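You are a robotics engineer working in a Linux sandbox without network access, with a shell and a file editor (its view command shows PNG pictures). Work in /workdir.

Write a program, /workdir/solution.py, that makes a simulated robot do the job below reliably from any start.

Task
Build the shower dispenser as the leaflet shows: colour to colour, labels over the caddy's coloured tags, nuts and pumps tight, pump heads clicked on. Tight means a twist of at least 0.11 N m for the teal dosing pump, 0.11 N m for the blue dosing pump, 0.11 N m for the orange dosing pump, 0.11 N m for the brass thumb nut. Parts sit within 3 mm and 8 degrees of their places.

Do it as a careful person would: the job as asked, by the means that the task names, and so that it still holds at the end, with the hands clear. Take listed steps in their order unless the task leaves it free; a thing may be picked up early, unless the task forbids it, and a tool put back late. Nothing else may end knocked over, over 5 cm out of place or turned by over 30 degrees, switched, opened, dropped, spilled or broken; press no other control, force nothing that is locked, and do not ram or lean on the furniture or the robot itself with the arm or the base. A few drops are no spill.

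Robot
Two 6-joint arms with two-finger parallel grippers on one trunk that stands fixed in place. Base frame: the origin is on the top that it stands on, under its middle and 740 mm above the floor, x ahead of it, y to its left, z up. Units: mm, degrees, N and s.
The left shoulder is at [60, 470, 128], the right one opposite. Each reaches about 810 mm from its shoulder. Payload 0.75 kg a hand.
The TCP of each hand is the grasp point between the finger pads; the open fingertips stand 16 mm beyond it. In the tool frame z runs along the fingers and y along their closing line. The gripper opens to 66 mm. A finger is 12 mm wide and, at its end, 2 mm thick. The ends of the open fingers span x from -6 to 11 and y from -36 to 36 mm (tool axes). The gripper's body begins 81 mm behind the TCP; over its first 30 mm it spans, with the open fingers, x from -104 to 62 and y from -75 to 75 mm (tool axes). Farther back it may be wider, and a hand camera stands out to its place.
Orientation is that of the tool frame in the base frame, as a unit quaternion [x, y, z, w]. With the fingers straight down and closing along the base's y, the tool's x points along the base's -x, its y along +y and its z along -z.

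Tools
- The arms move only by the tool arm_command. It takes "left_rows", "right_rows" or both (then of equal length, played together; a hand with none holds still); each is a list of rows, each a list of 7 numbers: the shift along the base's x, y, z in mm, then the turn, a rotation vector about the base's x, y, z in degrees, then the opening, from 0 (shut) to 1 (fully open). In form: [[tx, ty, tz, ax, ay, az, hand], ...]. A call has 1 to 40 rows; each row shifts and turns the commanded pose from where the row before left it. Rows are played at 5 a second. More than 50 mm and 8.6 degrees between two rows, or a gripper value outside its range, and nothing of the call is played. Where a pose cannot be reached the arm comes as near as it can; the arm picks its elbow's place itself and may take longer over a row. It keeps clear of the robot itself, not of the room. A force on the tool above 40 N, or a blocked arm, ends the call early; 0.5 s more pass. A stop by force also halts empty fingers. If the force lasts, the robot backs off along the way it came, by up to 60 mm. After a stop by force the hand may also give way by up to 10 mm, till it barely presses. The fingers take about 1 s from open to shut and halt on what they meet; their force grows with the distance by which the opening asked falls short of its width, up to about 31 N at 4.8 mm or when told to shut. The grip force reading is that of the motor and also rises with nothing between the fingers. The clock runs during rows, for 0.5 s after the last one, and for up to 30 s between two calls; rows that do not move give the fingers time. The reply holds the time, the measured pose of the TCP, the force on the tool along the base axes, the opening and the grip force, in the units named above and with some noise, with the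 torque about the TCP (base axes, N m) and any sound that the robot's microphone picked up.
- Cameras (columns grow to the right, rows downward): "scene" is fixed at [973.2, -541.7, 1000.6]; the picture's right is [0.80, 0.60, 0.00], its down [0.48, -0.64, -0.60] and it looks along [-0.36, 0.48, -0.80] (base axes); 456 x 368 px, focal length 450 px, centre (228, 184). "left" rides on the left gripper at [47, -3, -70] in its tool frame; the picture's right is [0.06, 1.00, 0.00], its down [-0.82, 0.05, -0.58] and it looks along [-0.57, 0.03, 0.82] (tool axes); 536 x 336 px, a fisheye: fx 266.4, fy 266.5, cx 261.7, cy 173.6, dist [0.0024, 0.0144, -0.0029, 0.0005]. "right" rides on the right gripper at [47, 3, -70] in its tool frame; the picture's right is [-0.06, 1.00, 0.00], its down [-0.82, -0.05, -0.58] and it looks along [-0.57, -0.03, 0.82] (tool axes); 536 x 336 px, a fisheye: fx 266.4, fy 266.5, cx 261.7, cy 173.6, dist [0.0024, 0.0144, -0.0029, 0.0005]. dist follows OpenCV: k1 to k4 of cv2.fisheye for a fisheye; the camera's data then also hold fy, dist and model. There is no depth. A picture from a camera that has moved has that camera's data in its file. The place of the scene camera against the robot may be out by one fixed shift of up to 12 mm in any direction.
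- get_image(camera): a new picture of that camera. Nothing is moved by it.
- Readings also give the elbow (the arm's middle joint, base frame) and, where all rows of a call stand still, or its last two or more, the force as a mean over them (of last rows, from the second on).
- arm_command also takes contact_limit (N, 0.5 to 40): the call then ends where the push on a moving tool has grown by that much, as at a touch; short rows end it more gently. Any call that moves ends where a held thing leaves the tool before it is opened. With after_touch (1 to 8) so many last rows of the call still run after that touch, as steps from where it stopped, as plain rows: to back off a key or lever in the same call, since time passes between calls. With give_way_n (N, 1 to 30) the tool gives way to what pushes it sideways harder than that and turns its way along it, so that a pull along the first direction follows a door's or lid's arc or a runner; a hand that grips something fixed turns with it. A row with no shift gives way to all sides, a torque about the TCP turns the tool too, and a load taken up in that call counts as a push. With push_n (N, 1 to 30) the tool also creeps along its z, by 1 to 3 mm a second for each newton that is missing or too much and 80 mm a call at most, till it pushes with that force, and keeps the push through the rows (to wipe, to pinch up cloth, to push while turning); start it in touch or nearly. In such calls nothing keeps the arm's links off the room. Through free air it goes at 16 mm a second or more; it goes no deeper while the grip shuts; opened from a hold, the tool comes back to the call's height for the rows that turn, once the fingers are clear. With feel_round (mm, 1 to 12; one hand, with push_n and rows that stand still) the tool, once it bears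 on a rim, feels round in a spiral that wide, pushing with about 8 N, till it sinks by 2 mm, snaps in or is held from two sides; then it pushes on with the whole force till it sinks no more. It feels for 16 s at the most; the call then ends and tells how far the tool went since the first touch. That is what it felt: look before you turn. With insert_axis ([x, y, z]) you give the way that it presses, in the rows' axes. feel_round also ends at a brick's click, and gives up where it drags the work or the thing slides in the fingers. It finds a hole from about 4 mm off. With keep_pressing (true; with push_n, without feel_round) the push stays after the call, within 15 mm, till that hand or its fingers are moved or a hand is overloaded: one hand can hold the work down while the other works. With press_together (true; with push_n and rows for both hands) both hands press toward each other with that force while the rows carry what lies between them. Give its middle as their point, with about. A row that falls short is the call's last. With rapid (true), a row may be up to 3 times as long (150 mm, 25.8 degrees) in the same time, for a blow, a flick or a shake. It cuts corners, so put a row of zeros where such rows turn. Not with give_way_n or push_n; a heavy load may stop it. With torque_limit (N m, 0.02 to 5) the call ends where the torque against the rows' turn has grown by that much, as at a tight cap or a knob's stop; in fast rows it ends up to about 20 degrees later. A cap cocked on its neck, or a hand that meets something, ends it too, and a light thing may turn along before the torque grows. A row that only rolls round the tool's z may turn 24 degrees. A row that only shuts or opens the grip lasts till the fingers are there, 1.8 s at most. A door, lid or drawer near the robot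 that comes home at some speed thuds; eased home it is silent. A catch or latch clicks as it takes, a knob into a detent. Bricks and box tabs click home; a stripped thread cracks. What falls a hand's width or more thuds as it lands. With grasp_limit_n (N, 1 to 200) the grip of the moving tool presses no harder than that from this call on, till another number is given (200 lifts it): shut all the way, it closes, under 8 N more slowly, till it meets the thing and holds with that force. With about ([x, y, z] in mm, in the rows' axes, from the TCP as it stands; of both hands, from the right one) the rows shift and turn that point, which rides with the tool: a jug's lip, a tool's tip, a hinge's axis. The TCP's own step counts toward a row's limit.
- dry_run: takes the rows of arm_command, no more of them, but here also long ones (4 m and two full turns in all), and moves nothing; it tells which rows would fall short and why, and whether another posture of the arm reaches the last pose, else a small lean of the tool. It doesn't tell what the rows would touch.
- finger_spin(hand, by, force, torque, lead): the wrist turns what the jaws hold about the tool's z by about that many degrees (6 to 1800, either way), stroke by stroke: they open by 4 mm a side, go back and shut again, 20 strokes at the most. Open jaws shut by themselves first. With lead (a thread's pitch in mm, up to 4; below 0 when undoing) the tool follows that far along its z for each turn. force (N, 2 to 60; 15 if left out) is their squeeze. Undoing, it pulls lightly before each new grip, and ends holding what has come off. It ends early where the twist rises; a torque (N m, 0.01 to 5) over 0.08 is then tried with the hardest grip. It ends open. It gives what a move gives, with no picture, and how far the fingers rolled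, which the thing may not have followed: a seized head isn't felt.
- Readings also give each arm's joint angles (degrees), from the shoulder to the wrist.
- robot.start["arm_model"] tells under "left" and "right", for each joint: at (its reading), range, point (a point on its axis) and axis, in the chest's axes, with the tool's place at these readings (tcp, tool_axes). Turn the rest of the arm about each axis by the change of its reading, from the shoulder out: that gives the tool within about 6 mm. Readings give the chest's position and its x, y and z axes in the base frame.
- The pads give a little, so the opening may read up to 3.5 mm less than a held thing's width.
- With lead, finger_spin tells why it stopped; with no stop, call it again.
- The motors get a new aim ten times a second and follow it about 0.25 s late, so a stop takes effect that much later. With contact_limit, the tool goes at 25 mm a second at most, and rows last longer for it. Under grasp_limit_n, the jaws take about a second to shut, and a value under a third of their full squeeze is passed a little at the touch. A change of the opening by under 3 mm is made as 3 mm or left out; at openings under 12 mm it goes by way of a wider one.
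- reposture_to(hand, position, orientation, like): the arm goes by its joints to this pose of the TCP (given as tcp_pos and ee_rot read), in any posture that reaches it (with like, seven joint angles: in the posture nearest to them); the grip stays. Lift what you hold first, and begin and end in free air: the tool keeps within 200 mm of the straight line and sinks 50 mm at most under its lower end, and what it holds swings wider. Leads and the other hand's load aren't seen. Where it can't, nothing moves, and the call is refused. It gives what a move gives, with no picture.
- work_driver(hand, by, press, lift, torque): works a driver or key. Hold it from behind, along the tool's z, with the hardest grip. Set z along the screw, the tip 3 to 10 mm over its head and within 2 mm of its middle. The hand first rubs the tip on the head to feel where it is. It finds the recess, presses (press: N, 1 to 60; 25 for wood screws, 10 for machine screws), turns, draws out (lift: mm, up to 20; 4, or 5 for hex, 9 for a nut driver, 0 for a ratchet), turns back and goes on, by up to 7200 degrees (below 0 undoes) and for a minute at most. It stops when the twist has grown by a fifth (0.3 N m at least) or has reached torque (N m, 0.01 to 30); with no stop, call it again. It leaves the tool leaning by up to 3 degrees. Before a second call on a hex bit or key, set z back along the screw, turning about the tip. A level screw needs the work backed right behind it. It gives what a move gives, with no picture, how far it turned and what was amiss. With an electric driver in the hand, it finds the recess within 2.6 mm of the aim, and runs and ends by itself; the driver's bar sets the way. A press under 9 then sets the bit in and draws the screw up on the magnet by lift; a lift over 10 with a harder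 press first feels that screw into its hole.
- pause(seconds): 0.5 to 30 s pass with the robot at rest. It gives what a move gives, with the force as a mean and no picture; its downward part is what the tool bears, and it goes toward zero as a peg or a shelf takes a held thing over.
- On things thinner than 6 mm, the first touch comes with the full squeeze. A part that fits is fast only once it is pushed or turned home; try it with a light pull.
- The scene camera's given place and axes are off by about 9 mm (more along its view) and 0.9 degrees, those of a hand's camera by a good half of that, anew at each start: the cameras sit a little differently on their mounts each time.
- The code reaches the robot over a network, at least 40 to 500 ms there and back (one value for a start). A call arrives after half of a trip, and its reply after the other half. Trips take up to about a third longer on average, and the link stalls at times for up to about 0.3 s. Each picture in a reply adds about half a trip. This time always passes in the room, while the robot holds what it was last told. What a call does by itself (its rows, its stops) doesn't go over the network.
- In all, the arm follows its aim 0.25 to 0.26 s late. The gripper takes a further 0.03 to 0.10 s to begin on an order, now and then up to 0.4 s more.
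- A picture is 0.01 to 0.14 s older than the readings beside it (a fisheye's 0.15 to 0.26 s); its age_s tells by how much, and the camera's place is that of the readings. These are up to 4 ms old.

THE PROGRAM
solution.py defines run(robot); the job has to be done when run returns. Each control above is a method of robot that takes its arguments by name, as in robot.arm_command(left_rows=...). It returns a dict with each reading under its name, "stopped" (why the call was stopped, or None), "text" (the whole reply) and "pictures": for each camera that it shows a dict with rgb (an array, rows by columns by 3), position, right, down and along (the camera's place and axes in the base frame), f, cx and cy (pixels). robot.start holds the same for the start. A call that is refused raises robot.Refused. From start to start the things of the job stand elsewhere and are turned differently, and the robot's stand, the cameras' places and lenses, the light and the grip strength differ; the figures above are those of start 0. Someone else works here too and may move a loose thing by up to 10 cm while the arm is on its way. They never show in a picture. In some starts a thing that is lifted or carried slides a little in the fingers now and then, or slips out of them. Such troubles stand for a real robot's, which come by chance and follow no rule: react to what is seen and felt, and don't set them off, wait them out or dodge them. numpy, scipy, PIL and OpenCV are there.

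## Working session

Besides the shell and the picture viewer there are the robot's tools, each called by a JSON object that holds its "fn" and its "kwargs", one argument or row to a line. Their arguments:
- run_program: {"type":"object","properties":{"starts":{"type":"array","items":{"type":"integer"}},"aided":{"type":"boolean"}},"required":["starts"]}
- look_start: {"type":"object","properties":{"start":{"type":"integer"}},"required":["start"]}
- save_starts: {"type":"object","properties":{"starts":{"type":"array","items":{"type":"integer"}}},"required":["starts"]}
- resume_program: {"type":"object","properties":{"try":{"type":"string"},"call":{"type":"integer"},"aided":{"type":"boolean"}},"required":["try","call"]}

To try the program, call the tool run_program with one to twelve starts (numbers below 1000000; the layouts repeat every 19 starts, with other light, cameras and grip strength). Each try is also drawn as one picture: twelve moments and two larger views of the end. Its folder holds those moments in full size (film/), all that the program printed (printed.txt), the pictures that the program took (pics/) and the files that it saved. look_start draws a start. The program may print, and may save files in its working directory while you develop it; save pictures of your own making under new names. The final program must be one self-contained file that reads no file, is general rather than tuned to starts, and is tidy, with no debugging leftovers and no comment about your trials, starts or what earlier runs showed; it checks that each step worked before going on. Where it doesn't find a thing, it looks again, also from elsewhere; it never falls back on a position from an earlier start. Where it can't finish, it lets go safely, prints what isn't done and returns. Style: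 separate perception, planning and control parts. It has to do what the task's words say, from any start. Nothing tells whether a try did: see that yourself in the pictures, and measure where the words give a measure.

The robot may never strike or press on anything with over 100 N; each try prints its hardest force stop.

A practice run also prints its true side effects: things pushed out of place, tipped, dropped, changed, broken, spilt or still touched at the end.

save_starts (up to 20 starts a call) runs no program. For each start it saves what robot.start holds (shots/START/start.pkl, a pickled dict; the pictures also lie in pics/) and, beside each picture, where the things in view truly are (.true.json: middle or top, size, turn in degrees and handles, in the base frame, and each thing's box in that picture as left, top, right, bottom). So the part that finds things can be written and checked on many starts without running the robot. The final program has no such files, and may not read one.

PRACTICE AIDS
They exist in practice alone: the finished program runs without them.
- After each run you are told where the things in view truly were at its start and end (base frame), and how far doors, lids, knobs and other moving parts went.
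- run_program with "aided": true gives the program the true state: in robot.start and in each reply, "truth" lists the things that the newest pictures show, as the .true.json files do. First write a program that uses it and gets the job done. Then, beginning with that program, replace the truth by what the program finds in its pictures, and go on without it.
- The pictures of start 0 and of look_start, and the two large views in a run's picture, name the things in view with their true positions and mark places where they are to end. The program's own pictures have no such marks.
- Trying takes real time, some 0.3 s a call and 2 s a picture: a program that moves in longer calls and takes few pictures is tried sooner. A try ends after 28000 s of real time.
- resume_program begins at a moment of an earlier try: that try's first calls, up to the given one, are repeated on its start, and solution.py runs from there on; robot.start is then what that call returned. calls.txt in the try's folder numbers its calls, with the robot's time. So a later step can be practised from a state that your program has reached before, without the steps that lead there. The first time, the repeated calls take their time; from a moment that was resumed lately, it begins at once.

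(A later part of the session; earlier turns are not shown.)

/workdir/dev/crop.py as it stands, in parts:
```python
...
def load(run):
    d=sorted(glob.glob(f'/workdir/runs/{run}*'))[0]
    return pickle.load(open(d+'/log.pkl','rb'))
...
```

```bash
cd /workdir/dev; cat plan.py; cat grasp.py
```

```text
from eyes import *
# ======================================================================================
# Planning: postures, routes and viewpoints
# ======================================================================================

NEVER = math.inf


def reach_cost(arm, T):
    """For a tool pose, or a stack of them: a cost for coming near the ends of the joints' ranges, the stretched arm
    or the straight wrist."""
    q = arm.model.rough_joints(T)
    low, high = np.array([-150, -90, 42, -65, 30, -145]), np.array([150, 62, 155, 65, 105, 145])
    strain = np.maximum(np.maximum(low - q, q - high), 0) @ (1, 1, 0.7, 0.2, 0.6, 0.4)
    return np.where(within_limits(q, 5), strain, NEVER)[()]


def ranked(options, surcharge, count=1000):
    """The best few of some (cost, option) pairs, as (cost, detail), once surcharge(option), which is dear to work
    out, has added its (cost, detail) to them."""
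    best = []
    for cost, option in sorted(options, key=lambda pair: pair[0]):
        if cost >= (best[-1][0] if len(best) == count else NEVER):
            break
        extra, detail = surcharge(option)
        if cost + extra < NEVER:
            best = sorted(best + [(cost + extra, detail)], key=lambda pair: pair[0])[:count]
    return best


def cheapest(options, surcharge):
    return (ranked(options, surcharge, 1) or [(NEVER, None)])[0]


def rises(arm, q):
    """Ways up from a posture, as (cost, waypoints). Where the arm runs out of reach, it leans the tool outward or
    draws it in."""
    T, ways = arm.model.tool(q), [(0, [q])]
    outward = unit((T[:3, 3] - SHOULDER[arm.side]) * (1, 1, 0))
    for give in (np.r_[0, 0, 0, 3 * np.cross(outward, Z)], np.r_[-10 * outward, 0, 0, 0]):
        way, given = [q], 0
        for height in range(30, 241, 30):
            for given in range(given, 16):
                higher = arm.model.rough_joints(stepped(shifted(T, height * Z), given * give))
                if within_limits(higher, 2) and higher[2] > min(q[2], 32) - 3:
                    break
            if not within_limits(higher) or np.abs(higher - way[-1]).max() > 40:
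                break
            way = way + [higher]
            if height in (30, 60, 120, 180, 240) and (given or give[3:].any()):
                ways.append((height + 4 * given, way))
    return ways + [(100 + 9 * angle, [q, q - angle * np.eye(6)[1]]) for angle in (13, 24, 36) if q[1] - angle > -85]


def route(arm, room, goal):
    """Joint waypoints that take the arm, with its load, clear of the room to the goal."""
    def measure(q):
        T = arm.model.tool(q)
        load = room.gap(moved(T @ arm.grip, shape_spheres(arm.load.shape))) if arm.load else room.FAR
        return min(room.arm_gap(arm.side, q, T, max(arm.width, arm.opening)), load), T[:3, 3]

    ends = [measure(arm.q), measure(goal)]

    @functools.lru_cache(None)
    def shortfall(a, b):
        worst = 0.0
        for q in np.linspace(a, b, 2 + int((np.abs(np.subtract(a, b)) / (2, 2, 3, 5, 4, 8)).max())):
            gap, place = measure(q)
            worst = max(worst, min([18] + [g - 1 + 0.15 * length(place - p) for g, p in ends]) - gap)
            if worst > 10:
                return NEVER
        return worst

    def danger(way):
        worst = 0.0
        for a, b in zip(way, way[1:]):
            worst = max(worst, shortfall(tuple(a), tuple(b)) if worst < NEVER else worst)
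        return 60 * worst, way[1:]

    ups, downs = rises(arm, arm.q), rises(arm, goal)
    _, way = cheapest([(c + d, up + down[::-1]) for c, up in ups for d, down in downs], danger)
    if way is None:
        raise Setback(f"no clear way for the {arm.side} arm")
    return way


def looking_at(arm, target, distance, outward, sideways, roll, aside=0.0):
    """The tool's pose, with these leans (away from the shoulder, and across) and this roll, in which the camera
    sees a target just over the fingertips, or that many degrees to the side."""
    R = rz(azimuth(target - SHOULDER[arm.side])) @ ry(-outward) @ rx(sideways) @ ry(180) @ rz(roll)
    return pose(R, target - R @ apply(arm.model.mount(), distance * unit(ry(aside) @ (0, -0.27, 1))))


def best_stand(arm, room, options):
    """The best of some (cost, tool pose) pairs that is clear of the room, as (cost, joint angles)."""
    def crowding(T):
        q = arm.model.rough_joints(T)
        return (0 if room.arm_gap(arm.side, q, T, FULL_OPENING) > 20 else NEVER), q

    return cheapest([(cost + 0.3 * reach_cost(arm, T), T) for cost, T in options], crowding)


def viewpoint(arm, room, target, distance, outward, sideways, roll):
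    """Joint angles from which the camera sees a target as nearly as may be in the wanted way; None if there are none."""
    return best_stand(arm, room, [(abs(more) + farther / 3, looking_at(arm, target, distance + farther, outward + more, sideways, roll))
                                  for more in (0, 8, 16, 24, 34, 45, -10, -20) for farther in (0, 40, 90)])[1]


def vantage(arms, world, subject, target, direction, distance):
    """An arm and joint angles from which its camera has a free sight of a target on the subject, from about this
    direction. None if there are none."""
    room, others, best = Room(world.placed()), world.placed(subject), (NEVER, None, None)
    near = [(shape, inv(T)) for shape, T in others if length(apply(T, shape.middle) - target) < shape.radius + distance]
    points = target + 12 * np.array([X, -X, Y, -Y, Z])
    for arm in arms:
        options = []
        for posture in itertools.product((-15, 0, 15, 30, 50), range(-40, 41, 20), range(-150, 151, 30), (-35, 0, 35)):
            T = looking_at(arm, target, distance, *posture)
            eye = apply(T, arm.model.mount()[:3, 3])
            off = angle_between(eye - target, direction)
            if off < 50 and reach_cost(arm, T) < NEVER:
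                hidden = sum(shape.hides(apply(back, eye), apply(back, points)).sum() for shape, back in near)
                options.append((off + 0.1 * abs(posture[3]) + 12 * hidden, T))
        best = min(best, (*best_stand(arm, room, options), arm), key=lambda option: option[0])
    return None if best[0] == NEVER else (best[2], best[1])


def lookouts(arm, world, view, hover, points):
    """A few tool poses near the hover from which the camera, past fingers and load, sees most of what lies round
    these points of the caddy."""
    whole, room = world.assembly(), Room(world.placed(arm.load))
    load = [(arm.load.shape, inv(arm.model.mount()) @ arm.grip)]
    worth = sum(np.exp(-np.linalg.norm(whole.points - point, axis=1) / 25) + 0.03 for point in points)

    def crowding(T):
        gap = min(room.hand_gap(T, arm.width), room.gap(moved(T @ arm.grip, shape_spheres(arm.load.shape))))
        return (0 if gap > 7 else NEVER), T

    options = []
    for far, heading, up in itertools.product((20, 40, 60), range(0, 360, 30), (0, 25, 50)):
        T = shifted(hover, far * rz(heading) @ X + up * Z)
        if reach_cost(arm, T) < NEVER:
            index = visible_edges(view, whole, inv(T @ arm.model.mount()) @ world.caddy.T, load)[0]
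            options.append((math.hypot(far, up) / 50 + reach_cost(arm, T) / 40 - math.log(worth[index].sum() + 0.01), T))
    return [T for _, T in ranked(options, crowding, 3)]
from plan import *
# ======================================================================================
# Planning: grasps and places
# ======================================================================================

STAND_OFF, SET_DOWN_RISE = 55.0, 25.0

# The tool's pose in the part's frame, and the part's width there.
Grasp = collections.namedtuple("Grasp", "G width")
# Who takes a part and how, the opening to come with, and the shifts that draw it clear.
Hold = collections.namedtuple("Hold", "arm grasp opening way_out")


def backed(T, distance):
    return T @ pose(p=-distance * Z)


def grasps(kind, T, floor):
    """(cost, grasp) for the ways in which the fingers can hold a part that lies at T."""
    for grip, lean in itertools.product(kind.grips, range(-150, 151, 10)):
        for heading in grip.headings:
            G = pose(rz(heading) @ ry(180 + lean), grip.height * Z) @ pose(p=-PAD_MIDDLE * X)
            tilt, roll = angle_between((T @ G)[:3, 2], -Z), math.degrees(math.asin(min(abs((T @ G)[2, 1]), 1)))
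            if tilt > 75 or roll > 35:
                continue
            back = 0.0
            for frame, lowest, opening in ((G, grip.lowest if abs(lean) <= 90 else -NEVER, grip.width),
                                           (T @ G, floor + 2.5, grip.width + 9)):
                fingers = moved(frame, finger_spheres(round(opening)))
                back = max(back, (lowest - (fingers[:, 2] - fingers[:, 3]).min()) / max(-frame[2, 2], 0.05))
            if back <= 11:
                cost = grip.cost + (tilt / 20) ** 2 + min(abs(lean) / 25, 3) ** 2 + (roll / 10) ** 2 + (back / 6) ** 3
                yield cost, Grasp(backed(G, back), grip.width)


def access(arm, room, T, width):
    """The cost of coming to a grasp, or leaving it, along the fingers, and the opening to do it with."""
    def tightness(opening):
        q = arm.model.rough_joints(T)
        if room.arm_gap(arm.side, q, T, opening) < 0.3:
            return NEVER, opening
        gap = min(room.hand_gap(shifted(backed(T, back), 5 * Z), opening) for back in (0, 15, 35, STAND_OFF))
        return (NEVER if gap < 2 else 3 * max(0.0, min(6.5, (opening - width) / 2 - 1) - gap)), opening

    extra = 0.5 * reach_cost(arm, backed(T, STAND_OFF))
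    return cheapest([(extra + cost, min(width + margin, FULL_OPENING)) for cost, margin in ((0, 16), (6, 9))], tightness)


def way_out(arm, room, T, grasp, shape):
    """The cost of drawing a grasped part clear of its surroundings till it can go straight up, and the shifts."""
    load = moved(inv(grasp.G), shape_spheres(shape))

    def gap(shift):
        return min(room.hand_gap(shifted(T, shift), grasp.width), room.gap(moved(shifted(T, shift), load)))

    def scraping(way):
        corners, start, gone = [np.zeros(3), *way, way[-1] + 100 * Z], gap(np.zeros(3)), 0.0
        for a, b in zip(corners, corners[1:]):
            count = 1 + int(length(b - a) / 12)
            for shift in np.linspace(a, b, count + 1)[1:]:
                gone += length(b - a) / count
                if gap(shift) < min(start + 0.15 * gone, 5) - 1:
                    return NEVER, way
        return 0.5 * max(reach_cost(arm, shifted(T, shift)) for shift in way), way

    behind = azimuth(-T[:3, 2]) if T[2, 2] > -0.98 else azimuth(SHOULDER[arm.side] - T[:3, 3])
    ways = [(0, [22 * Z])] + [(4 + far / 15 + abs(turn) / 30 + 20 / up, [up * Z, up * Z + far * rz(behind + turn) @ X])
                              for far in (35, 70, 110) for turn in (0, -40, 40, -90, 90) for up in (22, 8)]
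    return cheapest(ways, scraping)


def best_target(arm, world, part, grasp, targets, rise):
    """The cost of the best of some target poses for a part that is held like this and let down from that
    height, and that pose."""
    room, eye = Room(world.placed(part)), inv(arm.model.mount()) @ inv(grasp.G)
    ahead = apply(eye, -rise * Z)
    blind = 5 * (abs(ahead[1]) > 0.55 * ahead[2])

    def crowding(T):
        tool = T @ grasp.G
        cost = access(arm, room, tool, grasp.width)[0]
        if cost < NEVER:
            gap = min(room.hand_gap(shifted(tool, up * Z), grasp.width) for up in np.linspace(10, rise, 4))
            cost += NEVER if gap < 3 else 2 * max(0.0, 10 - gap)
        return cost, T

    tools = np.array(targets) @ grasp.G
    return cheapest(zip(blind + reach_cost(arm, tools) + 0.5 * reach_cost(arm, pose(p=rise * Z) @ tools), targets), crowding)


def holds(arms, world, part, lift=None):
    """(cost, hold) for each way to take a part from where it lies, the best first. With lift, it is to go straight
    up by that much."""
    around, with_part = Room(world.placed(part)), Room(world.placed())

    def taking(option):
        arm, grasp = option
        coming, opening = access(arm, with_part, part.T @ grasp.G, grasp.width)
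        if lift is None and coming < NEVER:
            leaving, way = way_out(arm, around, part.T @ grasp.G, grasp, part.shape)
        else:
            leaving, way = 0.5 * reach_cost(arm, shifted(part.T @ grasp.G, (lift or 0) * Z)), [(lift or 0) * Z]
        return coming + leaving, Hold(arm, grasp, opening, way)

    return ranked([(cost + reach_cost(arm, part.T @ grasp.G), (arm, grasp))
                   for cost, grasp in grasps(part.kind, part.T, world.floor(part.heart())) for arm in arms], taking)


def plan_transfer(world, part, choices, targets, rise):
    """The best of some holds for taking a part to one of the targets, as (cost, (hold, target))."""
    def placing(hold):
        cost, target = best_target(hold.arm, world, part, hold.grasp, targets, rise)
        return cost, (hold, target)

    return cheapest(choices, placing)


def free_places(world, part, keep_out):
    """Poses in which a part can rest on the bare table, well clear of everything."""
    room, spheres = Room(world.placed(part) + keep_out, -NEVER), shape_spheres(part.shape)
    poses = (world.resting(part.kind, part.kind.rests[0], (x, y), heading) for x in range(300, 601, 50)
             for y in range(-540, 541, 45) if room.gap(np.array([(x, y, 10, 25.0)])) > 20 for heading in range(0, 360, 30))
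    return [T for T in poses if room.gap(moved(T, spheres)) > 20 and apply(T, spheres[:, :3])[:, 0].max() < 650]


def distinct(options, key):
    """Of some (cost, option) pairs, the cheapest for each value of key(option)."""
    return list({key(option): (cost, option) for cost, option in sorted(options, key=lambda pair: -pair[0])}.values())


def plan_staging(arms, world, part, choices, targets, rise, keep_out):
    """The best way to set a part down on the table, so that it can be taken on from there to one of the targets
    with another grasp, as (cost, (hold, resting pose))."""
    places = np.array(free_places(world, part, keep_out))

    def attitude(option):
        return option[0].side, option[1].width, *np.round(5 * (places[0] @ option[1].G)[2, :3])

    def placing(option):
        return best_target(option[0], world, part, option[1], targets, rise)[0], option

    def least(options):
        return np.min([np.full(len(places), NEVER)] + [cost + reach_cost(o[0], places @ o[1].G) for cost, o in options], axis=0)

    def both_ways(k):
        room = Room(world.placed(part) + keep_out + [(part.shape, places[k])])
        onward = cheapest([(cost + reach_cost(arm, places[k] @ grasp.G), (arm, room, places[k] @ grasp.G, grasp.width))
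                           for cost, (arm, grasp) in seconds], lambda option: access(*option))[0]
        cost, plan = plan_transfer(world, part, firsts, [places[k]], SET_DOWN_RISE) if onward < NEVER else (NEVER, None)
        return cost + onward - bound[k], plan

    options = [(cost, (arm, grasp)) for cost, grasp in grasps(part.kind, places[0], 0) for arm in arms]
    firsts = distinct(choices, attitude)
    seconds = distinct(ranked(options if part.kind.period else distinct(options, attitude), placing), attitude)
    bound = least(firsts) + least(seconds)
    far = np.linalg.norm(places[:, :2, 3] - part.T[:2, 3], axis=1)
    return cheapest(sorted(zip(bound + far / 60, range(len(places))))[:80], both_ways)


def alike(T, period):
    """The poses that serve as well as T."""
    return [T @ pose(rz(turn)) for turn in range(0, 360, period or 15)]


def screwing_pose(point, heading):
    return pose(rz(heading) @ ry(180), point)


def screwing_cost(arm, point):
    """The cost of holding the tool straight down at a point, and a little over it."""
    heading = azimuth(point - SHOULDER[arm.side])
    return sum(reach_cost(arm, screwing_pose(point + up * Z, heading)) for up in (0, 18))


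def footprint_gaps(T, things):
    """How far each thing is from the footprint of the caddy at T."""
    base = Shape(5)
    base.boxes = np.array([[0, 0, 0, 133, 39.5, 400, 0]])
    room = Room([(base, T)])
    return [room.distances(apply(t.T, t.shape.points)).min() for t in things]


def working_cost(arms, T):
    """The cost of reaching straight down to every screw and, less needful, to the pump heads, with the caddy at T."""
    def cost(x, height):
        return min(screwing_cost(arm, apply(T, (x, 0, height))) for arm in arms)

    return sum(cost(x, NECK_TOP + 8) for x in SOCKETS + STUDS) + sum(min(cost(x, NECK_TOP + 45), 40) / 2 for x in SOCKETS)


def caddy_places(arms, world):
    """(cost, pose, parts in the way) for places of the caddy at which the arms reach straight down to every screw."""
    fixed = [t for t in [world.leaflet] + world.trays if t.T is not None]
    loose = [t for t in world.things(world.caddy, *fixed) if t.seat is None]
    here, yaw, places = world.caddy.T, azimuth(world.caddy.T[:, 0]), []
    parts_side = np.sign(np.mean([t.T[1, 3] for t in world.pumps + world.heads if t.T is not None]))
    square = 90 + 180 * round((yaw - 90) / 180)
    for x, y, turn in itertools.product(range(330, 451, 8), range(-64, 65, 8), (0, -8, 8, -16, 16)):
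        T = pose(rz(square + turn), (x, y, 0))
        cost = working_cost(arms, T)
        if cost < NEVER:
            gaps = footprint_gaps(T, fixed)
            cost += sum(NEVER if gap < 8 else max(0, 25 - gap) for gap in gaps)
        if cost < NEVER:
            way = [stepped(here, s * step_between(here, T)) for s in (0.33, 0.66)]
            on_the_way = np.min([footprint_gaps(P, fixed + loose) for P in way], axis=0)
            blocking = [t for t, passing, near in zip(loose, on_the_way[len(fixed):], footprint_gaps(T, loose))
                        if passing < 12 or near < 30]
            if on_the_way[:len(fixed)].min(initial=NEVER) > 6:
                cost += 12 * len(blocking) - 0.12 * parts_side * y + 0.15 * abs(square + turn - yaw)
                places.append((cost, T, blocking))
    return sorted(places, key=lambda place: place[0])
```

```bash
cd /workdir/dev; cat things.py; cat room.py
```

```text
from shapes import *
# The caddy's frame has x along its length and the tags towards -y; labels and nozzles also face their part's -y.

COLOURS = ("teal", "blue", "orange")
SOCKETS, STUDS = (-66.7, 0.0, 66.7), (-118.9, 118.9)
SOCKET_WIDTH, SOCKET_FLOOR, SOCKET_TOP = 55.2, 8.0, 27.3
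BAR_SEAT, BAR_TOP, STUD_TOP, NECK_TOP = 110.0, 116.0, 128.0, 130.0
TUBE_LENGTH, STEM_TOP, TRAY_FLOOR = 86.2, 38.4, 4.0
TAG, LABEL = np.array([0, -SOCKET_WIDTH / 2, 17.5]), np.array([0, -24, 55.0])


def caddy_shape(_):
    s, wall = Shape(5), 3.0
    s.prism(rectangle(265.8, 78.6), 0, SOCKET_FLOOR, "grey", foot=False)
    for x in SOCKETS:
        for sign in (-1, 1):
            out = sign * (SOCKET_WIDTH - wall) / 2
            s.prism(rectangle(SOCKET_WIDTH, wall, 0, (x, out)), SOCKET_FLOOR, SOCKET_TOP, None)
            s.prism(rectangle(wall, SOCKET_WIDTH, 0, (x + out, 0)), SOCKET_FLOOR, SOCKET_TOP, None)
        for size, sign in ((SOCKET_WIDTH, 1), (SOCKET_WIDTH - 2 * wall, -1)):
            corners = rectangle(size, size, 0, (x, 0))
            for a, b in zip(corners, np.roll(corners, -1, 0)):
                face = sign * unit(np.cross(np.r_[b - a, 0], Z))
                s.edge(np.r_[a, SOCKET_TOP], np.r_[b, SOCKET_TOP], Z, face, "dark")
                s.edge(np.r_[a, SOCKET_FLOOR], np.r_[b, SOCKET_FLOOR], face, -Z, "dark")
    for x in STUDS:
        s.lathe([(5.55, SOCKET_FLOOR), (5.55, BAR_SEAT)], "metal", (x, 0), foot=False)
        s.lathe([(2.3, BAR_SEAT), (2.3, STUD_TOP)], "metal", (x, 0), foot=False)
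    return s.done()


def bottle_shape(paint):
    s = Shape(4)
    s.loft([(rectangle(44.2, 44.2, 6.7), 0), (rectangle(48, 48, 8.6), 1.9), (rectangle(48, 48, 8.6), 96),
            (rectangle(42.4, 42.4, 8.6), 100)], paint, corner=8.6)
    s.lathe([(12, 100), (12, 122)], paint, foot=False)
    s.ring(at_height(circle(8.5), 122), Z, "dark")
    return s.done()


def bar_shape(paint):
    s = Shape(5)
    s.prism(rectangle(263.5, 44), 0, 6, None)
    s.ring(at_height(rectangle(263.5, 44), 6), Z, paint)
    for x in SOCKETS:
        s.ring(at_height(circle(13.8, (x, 0), 24), 6), Z, paint, hole=True)
    for x in STUDS:
        s.ring(at_height(circle(4, (x, 0), 12), 6), Z, paint, hole=True)
    return s.done()


def nut_shape(paint):
    s = Shape(2.5)
    s.lathe([(11.4, 0), (12.8, 1.4), (12.8, 14.5), (11.3, 16)], paint)
    return s.done()


def pump_shape(paint):
    s = Shape(3)
    s.lathe([(16.2, 0), (16.2, 17.2), (14.8, 18.6)], paint)
    s.lathe([(5.9, 18.6), (5.9, 29.7)], "white", foot=False)
    s.lathe([(3.4, 29.7), (3.4, STEM_TOP)], "white", foot=False)
    s.lathe([(2.15, -20.9), (6.4, -16.6), (6.4, 0)], "white", foot=False, top=False)
    s.lathe([(2.15, -TUBE_LENGTH), (2.15, -20.9)], "white", top=False)
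    return s.done()


def head_shape(paint):
    s = Shape(2.5)
    s.lathe([(11.5, 0), (11.5, 16.3), (9.8, 18)], paint)
    s.prism(rectangle(7.3, 22.7, 0, (0, -20.35)), 11.2, 15.7, paint)
    return s.done()


def tray_shape(depth, rack):
    s, width, rim = Shape(10), 237.0, 4.0
    s.prism(rectangle(width, depth, 10), 0, 12.7, "grey", solid=False)
    s.prism(rectangle(width, depth), 0, TRAY_FLOOR, None)
    for sign in (-1, 1):
        s.prism(rectangle(width, rim, 0, (0, sign * (depth - rim) / 2)), 0, 13, None)
        s.prism(rectangle(rim, depth, 0, (sign * (width - rim) / 2, 0)), 0, 13, None)
        if rack:
            s.prism(rectangle(rim, 40, 0, (sign * 98, 95)), 0, 93, None)
    if rack:
        s.prism(rectangle(200, 40, 0, (0, 95)), 93, 97, "grey")
    return s.done()


def leaflet_shape(_):
    s, width, foot, top = Shape(12), 427.0, np.array([-93.0, 0.0]), np.array([57.0, 266.0])
    board = np.array([(-width / 2, *foot), (width / 2, *foot), (width / 2, *top), (-width / 2, *top)])
    face = unit(np.cross(board[1] - board[0], board[2] - board[1]))
    for a, b, paint in zip(board, np.roll(board, -1, 0), ("grey", "grey", "white", "grey")):
        s.edge(a, b, face, unit(np.cross(b - a, face)), paint, drawn=True)
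    for k in range(14):
        (y, z), back = foot + (top - foot) * k / 14, 100.0
        s.prism(rectangle(width, back - y, 0, (0, (back + y) / 2)), z, z + top[1] / 14, None)
    s.solids = s.solids[::3]
    return s.done()


PAD_MIDDLE, FINGERTIP = 2.0, np.array([3.5, 0, 16])
FINGER = np.array([
    # z, then from and to along x, then from and to along y, counted from the pad's face
    (15.4, -1.5, 8.6, 0, 1.6), (-25.6, -15.5, 16.7, 3, 20), (-45, -24, 29, 4, 33), (-81, -36, 29, 8, 50)])


@functools.lru_cache(None)
def finger_shape(opening):
    """The fingers in the tool's frame, with the edges that the hand's own camera sees against the room."""
    s = Shape(3)
    for sign in (-1, 1):
        sections = [(rectangle(x1 - x0, y1 - y0, 0, ((x0 + x1) / 2, sign * (opening + y0 + y1) / 2)), z)
                    for z, x0, x1, y0, y1 in FINGER[::-1]]
        for pair in zip(sections, sections[1:]):
            s.loft(pair, None)
        for a, b, out in (((9, 2.3, 13.8), (16.3, 19.3, -24), 1), ((7.1, 0, 15.4), (0, 0, 15.4), -1),
                          ((-2.1, 0.15, 13.4), (-17.3, 3.74, -35.6), -1)):
            a, b = ((np.array(p) + Y * opening / 2) * (1, sign, 1) for p in (a, b))
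            s.edge(a, b, -Z, out * sign * Y, "dark", drawn=True)
    return s.done()


# ======================================================================================
# The things of the job
# ======================================================================================


# A way to lie: the turn from upright, the height of the heart, the period of the outline's heading, and how likely it is.
Rest = collections.namedtuple("Rest", "turn height period odds")
# A place to take a thing: its height and width, the headings of the tool, the lowest place for the fingertips, a cost.
Grip = collections.namedtuple("Grip", "height width headings lowest cost")


class Kind:
    """What the things of one sort share. The heart is the middle of the main body and bulk its radius; period is the
    turn about z after which a part serves equally well, 0 for a round one."""

    def __init__(self, build, heart, bulk, period, rests, grips=()):
        self.build, self.heart, self.bulk, self.period = build, heart * Z, bulk, period
        self.rests, self.grips = [Rest(*rest) for rest in rests], [Grip(*grip) for grip in grips]


UPRIGHT, LYING, ALL_ROUND = np.eye(3), ry(-90), range(0, 360, 15)
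CADDY = Kind(caddy_shape, 20, 40, 180, [(UPRIGHT, 20, 180, 1)], [(22, SOCKET_WIDTH, (0, 180), 11, 0)])
LEAFLET = Kind(leaflet_shape, 130, 90, 360, [(UPRIGHT, 130, 360, 1)])
PARTS_TRAY = Kind(lambda _: tray_shape(266, True), 12, 90, 360, [(UPRIGHT, 12, 360, 1)])
BOTTLE_TRAY = Kind(lambda _: tray_shape(278, False), 12, 90, 180, [(UPRIGHT, 12, 180, 1)])
BOTTLE = Kind(bottle_shape, 55, 26, 360, [(UPRIGHT, 55, 90, 1), (LYING, 24, 360, 0.9)],
              [(115, 24, ALL_ROUND, 102.5, 0), (84, 48, range(0, 360, 90), 60, 6)])
BAR = Kind(bar_shape, 3, 22, 180, [(UPRIGHT, 15, 180, 1), (UPRIGHT, 3, 180, 0.9)],
           [(3, 44, (0, 180), -5, 0), (5, 44, (0, 180), 1.2, 25)])
NUT = Kind(nut_shape, 8, 12, 0, [(UPRIGHT, 8, 0, 1), (LYING, 12.8, 180, 0.8)], [(10, 25.6, ALL_ROUND, 2.5, 0)])
PUMP = Kind(pump_shape, 9, 15, 0,
            [(ry(-88), 16.5, 360, 1)] + [(ry(tilt - 90), z, 360, 0.9) for tilt, z in ((14, 26), (20, 18), (-10, 17))],
            [(9.5, 32.4, ALL_ROUND, -3, 0), (-13.5, 12.8, ALL_ROUND, -99, 12), (32, 9, ALL_ROUND, -99, 25),
             (-40, 4.3, ALL_ROUND, -99, 25), (-72, 4.3, ALL_ROUND, -99, 32)])
HEAD = Kind(head_shape, 9, 11, 360,
            [(UPRIGHT, 9, 360, 1), (rx(180), 9, 360, 0.8)] + [(LYING @ rz(roll), 11.5, 360, 0.8) for roll in (-14, 194)],
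            [(11.5, 23, [side + off for side in (90, 270) for off in range(-30, 31, 15)], 3, 0)])
PART_KINDS = (BOTTLE, BAR, NUT, PUMP, HEAD)


class Thing:
    """A thing, where it was last seen (T) and, once it is fitted, where it sits in the caddy's frame (seat)."""

    def __init__(self, name, kind, paint=None):
        self.name, self.kind, self.paint, self.shape = name, kind, paint, kind.build(paint)
        self.T = self.seat = None
        self.proof, self.seen = 0.0, []
        self.label_read, self.turned, self.clicked, self.done = False, 0.0, False, False

    def heart(self):
        return apply(self.T, self.kind.heart)


class World:
    def __init__(self):
        self.caddy, self.leaflet = Thing("caddy", CADDY), Thing("leaflet", LEAFLET)
        self.trays = [Thing("parts tray", PARTS_TRAY), Thing("bottle tray", BOTTLE_TRAY)]
        self.bottles = [Thing(f"{c} bottle", BOTTLE, c) for c in COLOURS]
        self.bar = Thing("locking bar", BAR, "metal")
        self.nuts = [Thing(f"{which} nut", NUT, "brass") for which in ("first", "second")]
        self.pumps = [Thing(f"{c} pump", PUMP, c) for c in COLOURS]
        self.heads = [Thing(f"{c} pump head", HEAD, c) for c in COLOURS]
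        self.parts = self.bottles + [self.bar] + self.pumps + self.heads + self.nuts
        self.socket = {}

    def things(self, *without):
        every = [self.caddy, self.leaflet] + self.trays + self.parts
        return [t for t in every if t.T is not None and t not in without]

    def placed(self, *without):
        return [(t.shape, t.T) for t in self.things(*without)]

    def fitted(self):
        return [t for t in self.parts if t.seat is not None]

    def assembly(self):
        """The shape of the caddy with all that is fitted to it."""
        whole = Shape(5)
        whole.add(self.caddy.shape, np.zeros(3))
        for part in self.fitted():
            whole.add(part.shape, part.seat)
        return whole.done()

    def put_caddy(self, T):
        self.caddy.T = T
        for part in self.fitted():
            part.T = T @ pose(p=part.seat)

    def floor(self, point):
        return TRAY_FLOOR * any(np.all(np.abs(apply(inv(t.T), point)[:2]) < t.shape.boxes[0, 3:5])
                                for t in self.trays if t.T is not None)

    def resting(self, kind, rest, point, heading):
        """The pose of a thing that lies in this way with its heart over the point."""
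        floor = self.floor((point[0], point[1], 0)) if kind in PART_KINDS else 0.0
        return pose(rz(heading) @ rest.turn, (point[0], point[1], floor + rest.height)) @ pose(p=-kind.heart)

    def taken(self, point, margin):
        """Whether a point lies in the main body of a part that has been found."""
        return any(np.all(np.abs(apply(inv(t.T), point) - t.shape.boxes[0, :3]) < t.shape.boxes[0, 3:6] + margin)
                   for t in self.parts if t.T is not None)
from things import *
# ======================================================================================
# Clearance
# ======================================================================================

BODY = np.array(
    [(x, y, -103, 22) for x in (-23, 23) for y in (-53, -27, 0, 27, 53)]
    + [(x, y, -84, 3) for x in (-42, 0, 42) for y in (-72, -36, 36, 72)]
    + [(47, 0, -76, 18), (42, 0, -105, 22), (0, 0, -145, 45), (0, 0, -200, 48), (-55, 0, -103, 22)]
    + [(-82, y, z, 22) for y in (-6, 6) for z in (-103, -120)] + [(-100, y, -85, 4) for y in (-21, 21)], float)


@functools.lru_cache(None)
def finger_spheres(opening):
    """Small spheres (centre and radius, tool frame) over the surface of the fingers."""
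    spheres = []
    for z in (15.5, 10, 4, -4, -14, -26, -40, -55, -70):
        x0, x1, y0, y1 = (np.interp(-z, -FINGER[:, 0], FINGER[:, k]) for k in (1, 2, 3, 4))
        radius = np.interp(z, (-70, 0, 16), (4, 1, 0.5))
        spheres += [(x, sign * (opening / 2 + y), z, radius) for sign in (-1, 1) for x in np.linspace(x0 - 1, x1 + 1, 3)
                    for y in (y0 + radius, y1)]
    return np.array(spheres)


@functools.lru_cache(None)
def shape_spheres(shape):
    _, first = np.unique(np.round(shape.points / 9), axis=0, return_index=True)
    return np.c_[shape.points[first], np.ones(len(first))]


def moved(T, spheres):
    return np.c_[apply(T, spheres[:, :3]), spheres[:, 3]]


class Room:
    """The table and some placed shapes, to keep clear of."""

    FAR = 25.0

    def __init__(self, placed, table=0.0):
        boxes = np.vstack([shape.boxes for shape, _ in placed])
        self.axes = np.vstack([np.tile(T[:3, :3], (len(shape.boxes), 1, 1)) for shape, T in placed])
        self.centres = np.vstack([apply(T, shape.boxes[:, :3]) for shape, T in placed])
        self.half, self.corner, self.table = boxes[:, 3:6], boxes[:, 6:], table

    def distances(self, points, near=slice(None)):
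        """Distance of each point (columns) from each box (rows)."""
        out = np.abs((points - self.centres[near, None]) @ self.axes[near]) - self.half[near, None]
        corner = self.corner[near]
        a, b = out[..., 0] + corner, out[..., 1] + corner
        flat = np.hypot(np.maximum(a, 0), np.maximum(b, 0)) + np.minimum(np.maximum(a, b), 0) - corner
        return np.hypot(np.maximum(flat, 0), np.maximum(out[..., 2], 0)) + np.minimum(np.maximum(flat, out[..., 2]), 0)

    def gap(self, spheres):
        points, radii = spheres[:, :3], spheres[:, 3]
        middle = points.mean(0)
        near = self.distances(middle[None])[:, 0] < (np.linalg.norm(points - middle, axis=1) + radii).max() + self.FAR
        least = min(self.FAR, (points[:, 2] - radii).min() - self.table)
        return min(least, (self.distances(points, near) - radii).min()) if near.any() else least

    def hand_gap(self, T, opening):
        return min(self.gap(moved(T, finger_spheres(round(opening)))), self.gap(moved(T, BODY)) - 3)

    def arm_gap(self, side, q, T, opening):
        """Clearance of the hand and the forearm, from the room and from each other."""
        elbow, wrist = chain(side, q)[2][2:4]
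        forearm = np.c_[np.linspace(wrist, elbow, 7), np.full(7, 42.0)]
        block = np.linalg.norm(forearm[1:, :3] - apply(T, (-82, 0, -120)), axis=1).min() - 60
        return min(self.hand_gap(T, opening), self.gap(forearm), block)
```

```bash
cd /workdir/dev; cat tc.py; cat spy.py; cat m_a.py; cat devlib.py; cat v1.py; cat mk.sh build.py; sed -n 7,10p ../runs/025_start6/log.txt; python tc.py 025_start6 52 56 caddy
```

```text
import pickle,sys
C=pickle.load(open(f'/workdir/runs/{sys.argv[1]}/calls.pkl','rb'))
a,b=int(sys.argv[2]),int(sys.argv[3]); word=sys.argv[4] if len(sys.argv)>4 else None
for n,(name,kw,r) in list(enumerate(C))[a:b+1]:
    s='left' if 'left_rows' in kw else 'right'
    t=[(t['centre'],t['yaw'],t['tilt']) for t in r.get('truth') or [] if word and word in t['name']]
    if name=='get_image': print(n,'pic',kw['camera'],t)
    else: print(n,s[0],len(kw.get(s+'_rows',[])),r.get(s+'_tcp_pos'),r.get(s+'_force'),r.get(s+'_gripper_width'),(r['stopped'] or '')[:90],[l for l in r['text'].splitlines() if l.startswith('heard')] or '',t)
from job import *
cv2.setNumThreads(1)
import pickle, traceback, os
np.set_printoptions(precision=1,suppress=True,linewidth=220)
SPY=[]
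def note(*a):
    def f(x):
        if isinstance(x,(float,np.floating)): return f'{x:.2f}'
        if isinstance(x,np.ndarray): return '['+' '.join(f'{v:.1f}' for v in x.ravel())+']'
        if isinstance(x,tuple): return '('+' '.join(f(v) for v in x)+')'
        return str(x)
    if SPY:
        with open('log.txt','a') as o: print(f'#{SPY[0].n()}',*map(f,a),file=o)
    else: print(*map(f,a))
import builtins; builtins.note=note
class Spy:
    """Records every call for offline replay."""
    def __init__(s, robot, base=0): s.robot=robot; s.start=robot.start; s.Refused=robot.Refused; s.calls=[('start',{},robot.start)]; s.base=base; s.job=None; s.snaps={}; SPY[:]=[s]
    def n(s): return s.base+len(s.calls)-1
    def __getattr__(s, name):
        if name.startswith('__'): raise AttributeError(name)
        def call(**kw):
            r=getattr(s.robot,name)(**kw); s.calls.append((name,kw,r))
            if name=='get_image' and s.job and kw['camera']!='scene': s.snaps[s.n()]=pickle.dumps(state(s.job))
            return r
        return call
    def save(s): pickle.dump(s.calls,open('calls.pkl','wb')); pickle.dump(s.snaps,open('snaps.pkl','wb'))
    def truth(s,word):
        for _,_,r in s.calls[::-1]:
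            T=[t for t in r.get('truth') or [] if word in t['name']]
            if T: return [(t['name'].split()[0],t['centre'],t['yaw'],t['tilt']) for t in T]
def everything(w): return [w.caddy,w.leaflet]+w.trays+w.parts
def state(j):
    w=j.world
    return dict(things=[{k:v for k,v in t.__dict__.items() if k not in ('kind','shape','seen')} for t in everything(w)],socket=w.socket,scene=j.eyes.scene.errors,
        arms=[dict(mount=a.model.given_mount,errors=a.model.errors,slack=a.slack,strain=a.strain,opening=a.opening,grip=a.grip,load=a.load and a.load.name,q=a.q,width=a.width) for a in j.arms])
def checkpoint(j,tag):
    pickle.dump(state(j),open(f'ck_{j.robot.n()}.pkl','wb')); note('CHECKPOINT',tag,'t',[c[2]['time'] for c in j.robot.calls if 'time' in c[2]][-1],'cpu',round(time.process_time()))
def restore(robot,S):
    j=Job.__new__(Job); j.robot=robot; j.world=w=World(); j.views=[]; j.arms=[]
    for t,d in zip(everything(w),S['things']): t.__dict__.update(d)
    w.socket=S['socket']
    for side,d in zip(SIDES,S['arms']):
        a=Arm.__new__(Arm); a.robot=robot; a.side=side; a.model=ArmModel(side,d['mount']); a.model.errors=d['errors']
        a.strain=d.get('strain',np.zeros(6)); a.heard=''; a.force=np.zeros(3); a.slack,a.opening,a.grip,a.q,a.width=d['slack'],d['opening'],d['grip'],d['q'],d['width']; a.load=([t for t in everything(w) if t.name==d['load']]+[None])[0]; j.arms.append(a)
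    j.eyes=Eyes(robot,w,j.arms); j.eyes.scene.errors=S['scene']
    return j
def begin(robot,ck=None):
    j=Job(Spy(robot)) if ck is None else restore(Spy(robot,ck[1]),pickle.load(open(f'/workdir/runs/{ck[0]}/ck_{ck[1]}.pkl','rb')))
    j.robot.job=j
    return j

def rel(j,word,fresh=True):
    """truth of things in the true caddy frame"""
    if fresh: j.robot.get_image(camera='scene')
    c=j.robot.truth('caddy')[0]; C=pose(rz(c[2]),(c[1][0],c[1][1],0))
    if C[:3,0]@j.world.caddy.T[:3,0]<0: C=C@pose(rz(180))
    return ' | '.join(f"{n} {apply(inv(C),p).round(1)} yaw {wrap(y-azimuth(C[:,0])):.1f} tilt {t}" for n,p,y,t in j.robot.truth(word) or [] if length(apply(inv(C),p)[:2]/(140,45))<1)+f' || caddy {np.round(c[1][:2],1)} {c[2]}'
builtins.rel=rel

TRUE={'locking bar':'locking bar','first nut':'brass thumb nut','second nut':'brass thumb nut','caddy':'dispenser caddy'}
for c in COLOURS: TRUE.update({c+' bottle':c+' pump bottle',c+' pump':c+' dosing pump',c+' pump head':c+' pump head'})
CENTRE={PUMP:(0,0,-23.8),HEAD:(0,-10.3,9),BOTTLE:(0,0,61),BAR:(0,0,3),NUT:(0,0,8),CADDY:(0,0,64)}
def tru(j,part):
    """true origin of a part in the true caddy frame (as if upright), from the newest truth"""
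    if not j.robot.start.get('truth'): return ''
    j.robot.get_image(camera='scene')
    c=j.robot.truth('caddy'); T=j.robot.truth(TRUE[part.name])
    if not c or not T: return '|| ?'
    c=c[0]; C=pose(rz(c[2]),(c[1][0],c[1][1],0))
    if C[:3,0]@j.world.caddy.T[:3,0]<0: C=C@pose(rz(180))
    n,p,y,t=min(T,key=lambda t:length(np.array(t[1])-part.heart()) if part.T is not None else 0)
    l=apply(inv(C),p)
    if length(l[:2]/(140,45))>1: return f'|| true {p} yaw {y} tilt {t}'
    return f"|| true {(l-CENTRE[part.kind]).round(1)} yaw {wrap(y-azimuth(C[:,0])):.0f} tilt {t} caddy {c[1][:2]} {c[2]}"
builtins.tru=tru; builtins.checkpoint=checkpoint
from spy import *
def run(robot):
    j=begin(robot)
    try:
        try: j.build(); note('DONE')
        except Exception: note(traceback.format_exc()); print(traceback.format_exc()[-400:])
        j.finish()
        if robot.start.get('truth'):
            for p in j.world.parts: note('end',p.name,tru(j,p) if p.T is not None else None)
    finally: j.robot.save()
from job import *
from crop import load, crop, tile
from PIL import Image, ImageDraw
import pickle, time, glob
np.set_printoptions(precision=2,suppress=True,linewidth=200)
def overlay(view,items,box=None,sc=3,gamma=.8):
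    """items: (shape, world pose)"""
    box=box or (0,0,view.width,view.height); items=[(s,inv(view.camera)@T) for s,T in items]
    im=crop(view.rgb*(0.6+0.4*view.usable[...,None]),box,sc,False,gamma); d=ImageDraw.Draw(im)
    for k,(sh,T) in enumerate(items):
        idx,pix,nor=visible_edges(view,sh,T,[o for j,o in enumerate(items) if j!=k])
        if not len(idx): continue
        off,bel=edge_offsets(view,pix,nor,sh.paints[idx],.8)
        for p,o in zip((pix-box[:2]+.5)*sc,bel): d.rectangle([p[0]-.5,p[1]-.5,p[0]+.5,p[1]+.5],fill='magenta' if o>.4 else 'red')
    return im
def around(view,sh,T,m=10):
    p=view.pixels_of(apply(T,sh.points)); lo=np.clip(p.min(0)-m,0,[view.width-20,view.height-20]); hi=np.maximum(np.minimum(p.max(0)+m,[view.width,view.height]),lo+20)
    return (int(lo[0]),int(lo[1]),int(hi[0]),int(hi[1]))
def zoom(v,sh,T,w=330,h=260,extra=(),m=10):
    b=around(v,sh,T,m); return overlay(v,[(sh,T),*extra],b,min(w/(b[2]-b[0]),h/(b[3]-b[1]),6))
from truthlib import start_truth
class Stub: pass
def rundir(tag): return sorted(glob.glob(f'/workdir/runs/{tag}'))[0]
def load_views(d,upto=None):
    C=pickle.load(open(d+'/calls.pkl','rb')); r=Stub(); r.start=C[0][2]; j=Job(r); V=[]
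    for name,kw,rep in C[1:upto]:
        if name=='get_image':
            V.append(j.eyes.view(rep['pictures'][kw['camera']],dict(zip(SIDES,j.arms)).get(kw['camera']))); V[-1].truth=rep.get('truth')
        elif 'left_tcp_pos' in rep:
            for a in j.arms: a.read(rep)
    return j,V
NAMES={'caddy':'dispenser caddy','leaflet':'dispenser leaflet','parts tray':'pump parts tray','bottle tray':'pump bottle tray','locking bar':'locking bar','first nut':'brass thumb nut','second nut':'brass thumb nut'}
for c in COLOURS: NAMES.update({c+' bottle':c+' pump bottle',c+' pump':c+' dosing pump',c+' pump head':c+' pump head'})
def centre(th):
    k=th.kind; return apply(th.T,{PUMP:(0,0,-23.8),HEAD:(0,-10.3,9),BOTTLE:(0,0,61),BAR:(0,0,3),NUT:(0,0,8),CADDY:(0,0,64),LEAFLET:(0,0,133),PARTS_TRAY:(0,0,49),BOTTLE_TRAY:(0,0,8)}[k])
def error(th,truth):
    c=[t for t in truth if t['name']==NAMES[th.name]]
    if th.T is None or not c: return None
    t=min(c,key=lambda t:length(centre(th)-t['centre'])); per={PUMP:0,NUT:0,BOTTLE:90,BAR:180,BOTTLE_TRAY:180,CADDY:180}.get(th.kind,360)
    return np.r_[centre(th)-t['centre'],wrap(azimuth(th.T[:,0])-t['yaw'],per) if per else 0]
import spy
def replay(d,ck):
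    """job restored at checkpoint ck=(run,n); returns j, {call number: view} for the run d that was resumed there"""
    C=pickle.load(open(f'/workdir/runs/{d}/calls.pkl','rb')); r=Stub(); r.start=C[0][2]
    j=spy.restore(r,pickle.load(open(f'/workdir/runs/{ck[0]}/ck_{ck[1]}.pkl','rb'))); V={}
    base=int(open(f'/workdir/runs/{d}/calls.txt').read().split('\n')[-2].split()[0])-len(C)+1
    for n,(name,kw,rep) in enumerate(C):
        if n and name=='get_image':
            arm=dict(zip(SIDES,j.arms)).get(kw['camera']); v=V[n+base]=j.eyes.view(rep['pictures'][kw['camera']],arm); v.truth=rep.get('truth'); v.arm=arm; v.q=arm and arm.q.copy()
        elif 'left_tcp_pos' in rep:
            for a in j.arms: a.read(rep)
    return j,V
def raw(v,sc=1,box=None): return crop(v.rgb,box or (0,0,v.width,v.height),sc,False,.8)

def session(d):
    """calls of a whole run, and a function at(n) giving (job restored at the last checkpoint before n, view of picture n)"""
    C=pickle.load(open(f'/workdir/runs/{d}/calls.pkl','rb')); cks=sorted(int(f.split('_')[-1][:-4]) for f in glob.glob(f'/workdir/runs/{d}/ck_*'))
    S=pickle.load(open(f'/workdir/runs/{d}/snaps.pkl','rb')) if glob.glob(f'/workdir/runs/{d}/snaps.pkl') else {}
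    def at(n,j=None):
        r=Stub(); r.start=C[0][2]
        j=j or spy.restore(r,pickle.loads(S[n]) if n in S else pickle.load(open(f'/workdir/runs/{d}/ck_{max(k for k in cks if k<=n)}.pkl','rb')))
        rep=[c[2] for c in C[:n] if 'left_tcp_pos' in c[2]][-1]
        for a in j.arms: a.read(rep)
        name,kw,rep=C[n]; assert name=='get_image',(n,name)
        arm=dict(zip(SIDES,j.arms)).get(kw['camera']); v=j.eyes.view(rep['pictures'][kw['camera']],arm); v.truth=rep.get('truth'); v.arm=arm; v.n=n
        return j,v
    return C,at
def pics(C,a,b): return [(n,C[n][1]['camera']) for n in range(a,min(b+1,len(C))) if C[n][0]=='get_image']
from devlib import *
import sys
def show(d,ns,sc=1,cols=3,over=True):
    C,at=session(d); ims=[]
    for n in ns:
        j,v=at(n); a=v.arm; it=[]
        if a is not None and a.load is not None and over: it=[(a.load.shape,v.camera@inv(a.model.mount())@a.grip)]
        if over: it+=[(t.shape,t.T) for t in j.world.things(a and a.load) if t is j.world.caddy or t.kind in PART_KINDS]
        im=overlay(v.unblanked(),it,None,sc); ImageDraw.Draw(im).text((3,3),str(n),fill='yellow'); ims.append(im)
    tile(ims,cols)
if __name__=='__main__': show(sys.argv[1],list(map(int,sys.argv[2:])),cols=2)
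#!/bin/bash
cd /workdir/dev && python build.py geo.py kin.py shapes.py things.py room.py camera.py calib.py eyes.py plan.py grasp.py control.py job.py "$@" && python -m py_compile /workdir/solution.py
import re, sys
out = []
for f in sys.argv[1:]:
    src = open('/workdir/dev/' + f).read()
    names = [g[:-3] for g in sys.argv[1:]]
    src = '\n'.join(l for l in src.split('\n') if not re.match(r'from (%s) import \*' % '|'.join(names), l))
    out.append(src.strip('\n'))
open('/workdir/solution.py', 'w').write('\n\n\n'.join(out) + '\n')
#52 seen caddy left True [-0.7 2.1 0.7 -0.2 0.3 -0.1] 0.60
#54 arrived [4.3 -3.3 7.5 -1.1 -0.7 0.3]
#54 SETBACK something is in the way of the fingers at the caddy
#65 caddy to [330.0 -48.0] 90.00 [] 1.99
52 pic left [([462.0, -5.0, 64.0], 104.0, 0)]
53 l 6 [458.4, 5.0, 55.0] [-7.5, 7.8, -0.2] 65.9   [([462.0, -5.0, 64.0], 104.0, 0)]
54 l 6 [465.0, -11.3, 42.0] [-0.3, 1.2, 2.1] 65.9   [([462.0, -5.0, 64.0], 104.0, 0)]
55 l 5 [466.6, -13.8, 46.7] [-4.2, 4.2, 0.8] 65.9   [([462.0, -5.0, 64.0], 104.0, 0)]
56 l 2 [466.7, -13.9, 46.7] [-3.5, 3.9, 0.5] 65.9   [([462.0, -5.0, 64.0], 104.0, 0)]
```

```bash
cd /workdir/dev; python - <<'E'
import pickle,numpy as np
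np.set_printoptions(precision=1,suppress=True,linewidth=200)
C=pickle.load(open('/workdir/runs/025_start6/calls.pkl','rb'))
for n in (53,54,69,70):
    print(n,{k:v for k,v in C[n][1].items() if 'rows' not in k}); print(np.array(C[n][1].get('left_rows')).sum(0)); print(C[n][2]['text'][:900])
E
sed -n 11,13p ../runs/025_start6/log.txt
```

```text
53 {}
[  6.2   0.4 -25.2  -0.4   0.8   0.6   6. ]
time: 189.4
left_tcp_pos: [458.4, 5.0, 55.0]
left_ee_rot: [0.624, 0.758, -0.111, 0.152]
left_force: [-7.5, 7.8, -0.2]
left_wrist_torque: [0.01, -0.1, 0.06]
left_gripper_width: 65.9
left_finger_force: 0.0
left_joint angles: [46.0, 44.6, 0.0, 56.8, 12.1, 60.1, -37.3]
left_elbow: [236.0, 287.9, 300.0]
right_tcp_pos: [341.8, -470.2, 319.3]
right_ee_rot: [0.0, 0.987, -0.003, 0.159]
right_force: [2.7, -1.2, 1.9]
right_wrist_torque: [0.0, 0.03, 0.06]
right_gripper_width: 65.9
right_finger_force: 0.1
right_joint angles: [0.3, -24.3, 0.0, 98.2, -0.4, 87.8, 0.1]
right_elbow: [-8.9, -470.0, 425.9]
left joints allow a turn about the tool's z of: [130.0, -210.0]
chest position: [-0.3, 0.0, 127.9]
chest axes: [[1.0, 0.0, 0.0], [0.0, 1.0, 0.0], [0.0, 0.0, 1.0]]
54 {'contact_limit': 25}
[  2.  -18.7 -15.4  -1.5  -1.2   0.    6. ]
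time: 191.7
left_tcp_pos: [465.0, -11.3, 42.0]
left_ee_rot: [0.621, 0.756, -0.115, 0.173]
left_force: [-0.3, 1.2, 2.1]
left_wrist_torque: [0.09, -0.02, -0.03]
left_gripper_width: 65.9
left_finger_force: 0.0
left_joint angles: [46.6, 47.6, 0.0, 54.2, 12.3, 57.1, -37.0]
left_elbow: [240.1, 279.9, 285.8]
right_tcp_pos: [341.8, -470.2, 319.3]
right_ee_rot: [0.0, 0.987, -0.003, 0.159]
right_force: [2.9, -1.9, 2.1]
right_wrist_torque: [-0.02, 0.05, 0.07]
right_gripper_width: 65.9
right_finger_force: 0.0
right_joint angles: [0.3, -24.3, 0.0, 98.2, -0.4, 87.8, 0.1]
right_elbow: [-8.9, -470.0, 425.9]
left joints allow a turn about the tool's z of: [130.0, -210.0]
chest position: [-0.3, 0.0, 127.9]
chest axes: [[1.0, 0.0, 0.0], [0.0, 1.0, 0.0], [0.0, 0.0, 1.0]]
69 {}
[  7.3   1.1 -26.7  -0.1   0.5   0.4   6. ]
time: 237.3
left_tcp_pos: [457.8, 6.2, 57.3]
left_ee_rot: [0.623, 0.759, -0.108, 0.155]
left_force: [-3.3, 2.1, 0.8]
left_wrist_torque: [0.07, 0.04, 0.01]
left_gripper_width: 65.9
left_finger_force: 0.1
left_joint angles: [46.1, 43.9, 0.0, 57.7, 11.8, 59.6, -37.0]
left_elbow: [234.1, 288.9, 302.9]
right_tcp_pos: [342.6, -469.6, 319.9]
right_ee_rot: [-0.002, 0.987, 0.003, 0.161]
right_force: [4.3, 1.6, 3.3]
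right_wrist_torque: [-0.03, -0.03, 0.06]
right_gripper_width: 65.9
right_finger_force: 0.0
right_joint angles: [-0.2, -24.2, 0.0, 98.1, 0.4, 87.7, -0.5]
right_elbow: [-9.1, -469.9, 426.0]
left joints allow a turn about the tool's z of: [130.0, -210.0]
chest position: [-0.3, 0.0, 127.9]
chest axes: [[1.0, 0.0, 0.0], [0.0, 1.0, 0.0], [0.0, 0.0, 1.0]]
70 {'contact_limit': 25}
[  2.1 -20.2 -17.3  -1.3  -1.   -0.6   6. ]
time: 239.8
left_tcp_pos: [461.6, -8.8, 36.9]
left_ee_rot: [0.626, 0.755, -0.111, 0.161]
left_force: [-6.7, 8.2, 0.9]
left_wrist_torque: [0.04, 0.07, -0.06]
left_gripper_width: 65.9
left_finger_force: 0.0
left_joint angles: [46.8, 48.0, 0.0, 54.2, 12.1, 58.2, -37.3]
left_elbow: [240.0, 279.2, 284.9]
right_tcp_pos: [342.6, -469.6, 319.9]
right_ee_rot: [-0.002, 0.987, 0.003, 0.161]
right_force: [4.4, 0.2, 3.5]
right_wrist_torque: [-0.07, -0.03, 0.04]
right_gripper_width: 65.9
right_finger_force: 0.2
right_joint angles: [-0.2, -24.2, 0.0, 98.1, 0.4, 87.7, -0.5]
right_elbow: [-9.1, -469.9, 426.0]
left joints allow a turn about the tool's z of: [130.0, -210.0]
chest position: [-0.3, 0.0, 127.9]
chest axes: [[1.0, 0.0, 0.0], [0.0, 1.0, 0.0], [0.0, 0.0, 1.0]]
#68 seen caddy left True [-0.9 2.7 1.2 -0.2 0.3 -0.2] 0.61
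#70 arrived [1.0 -0.9 2.9 -0.0 -0.1 -0.3]
#76 gripped [0.3 -1.0 2.2 -0.0 -0.2 -0.0] 54.70 55.20
```

```bash
cd /workdir/dev; python v1.py 025_start3 388 391 393 397; python - <<'E'
import pickle
C=pickle.load(open('/workdir/runs/025_start3/calls.pkl','rb'))
last=None
for n,c in enumerate(C[:200]):
    T=[(t['centre']) for t in c[2].get('truth') or [] if 'nut' in t['name']]
    if len(T)==2 and T!=last: print(n,c[0],c[2].get('time'),T); last=T
E
```

```text
0 start 0.0 [[585.0, 280.0, 12.0], [585.0, 360.0, 12.0]]
189 arm_command 456.2 [[585.0, 280.0, 12.0], [555.0, 361.0, 12.0]]
```

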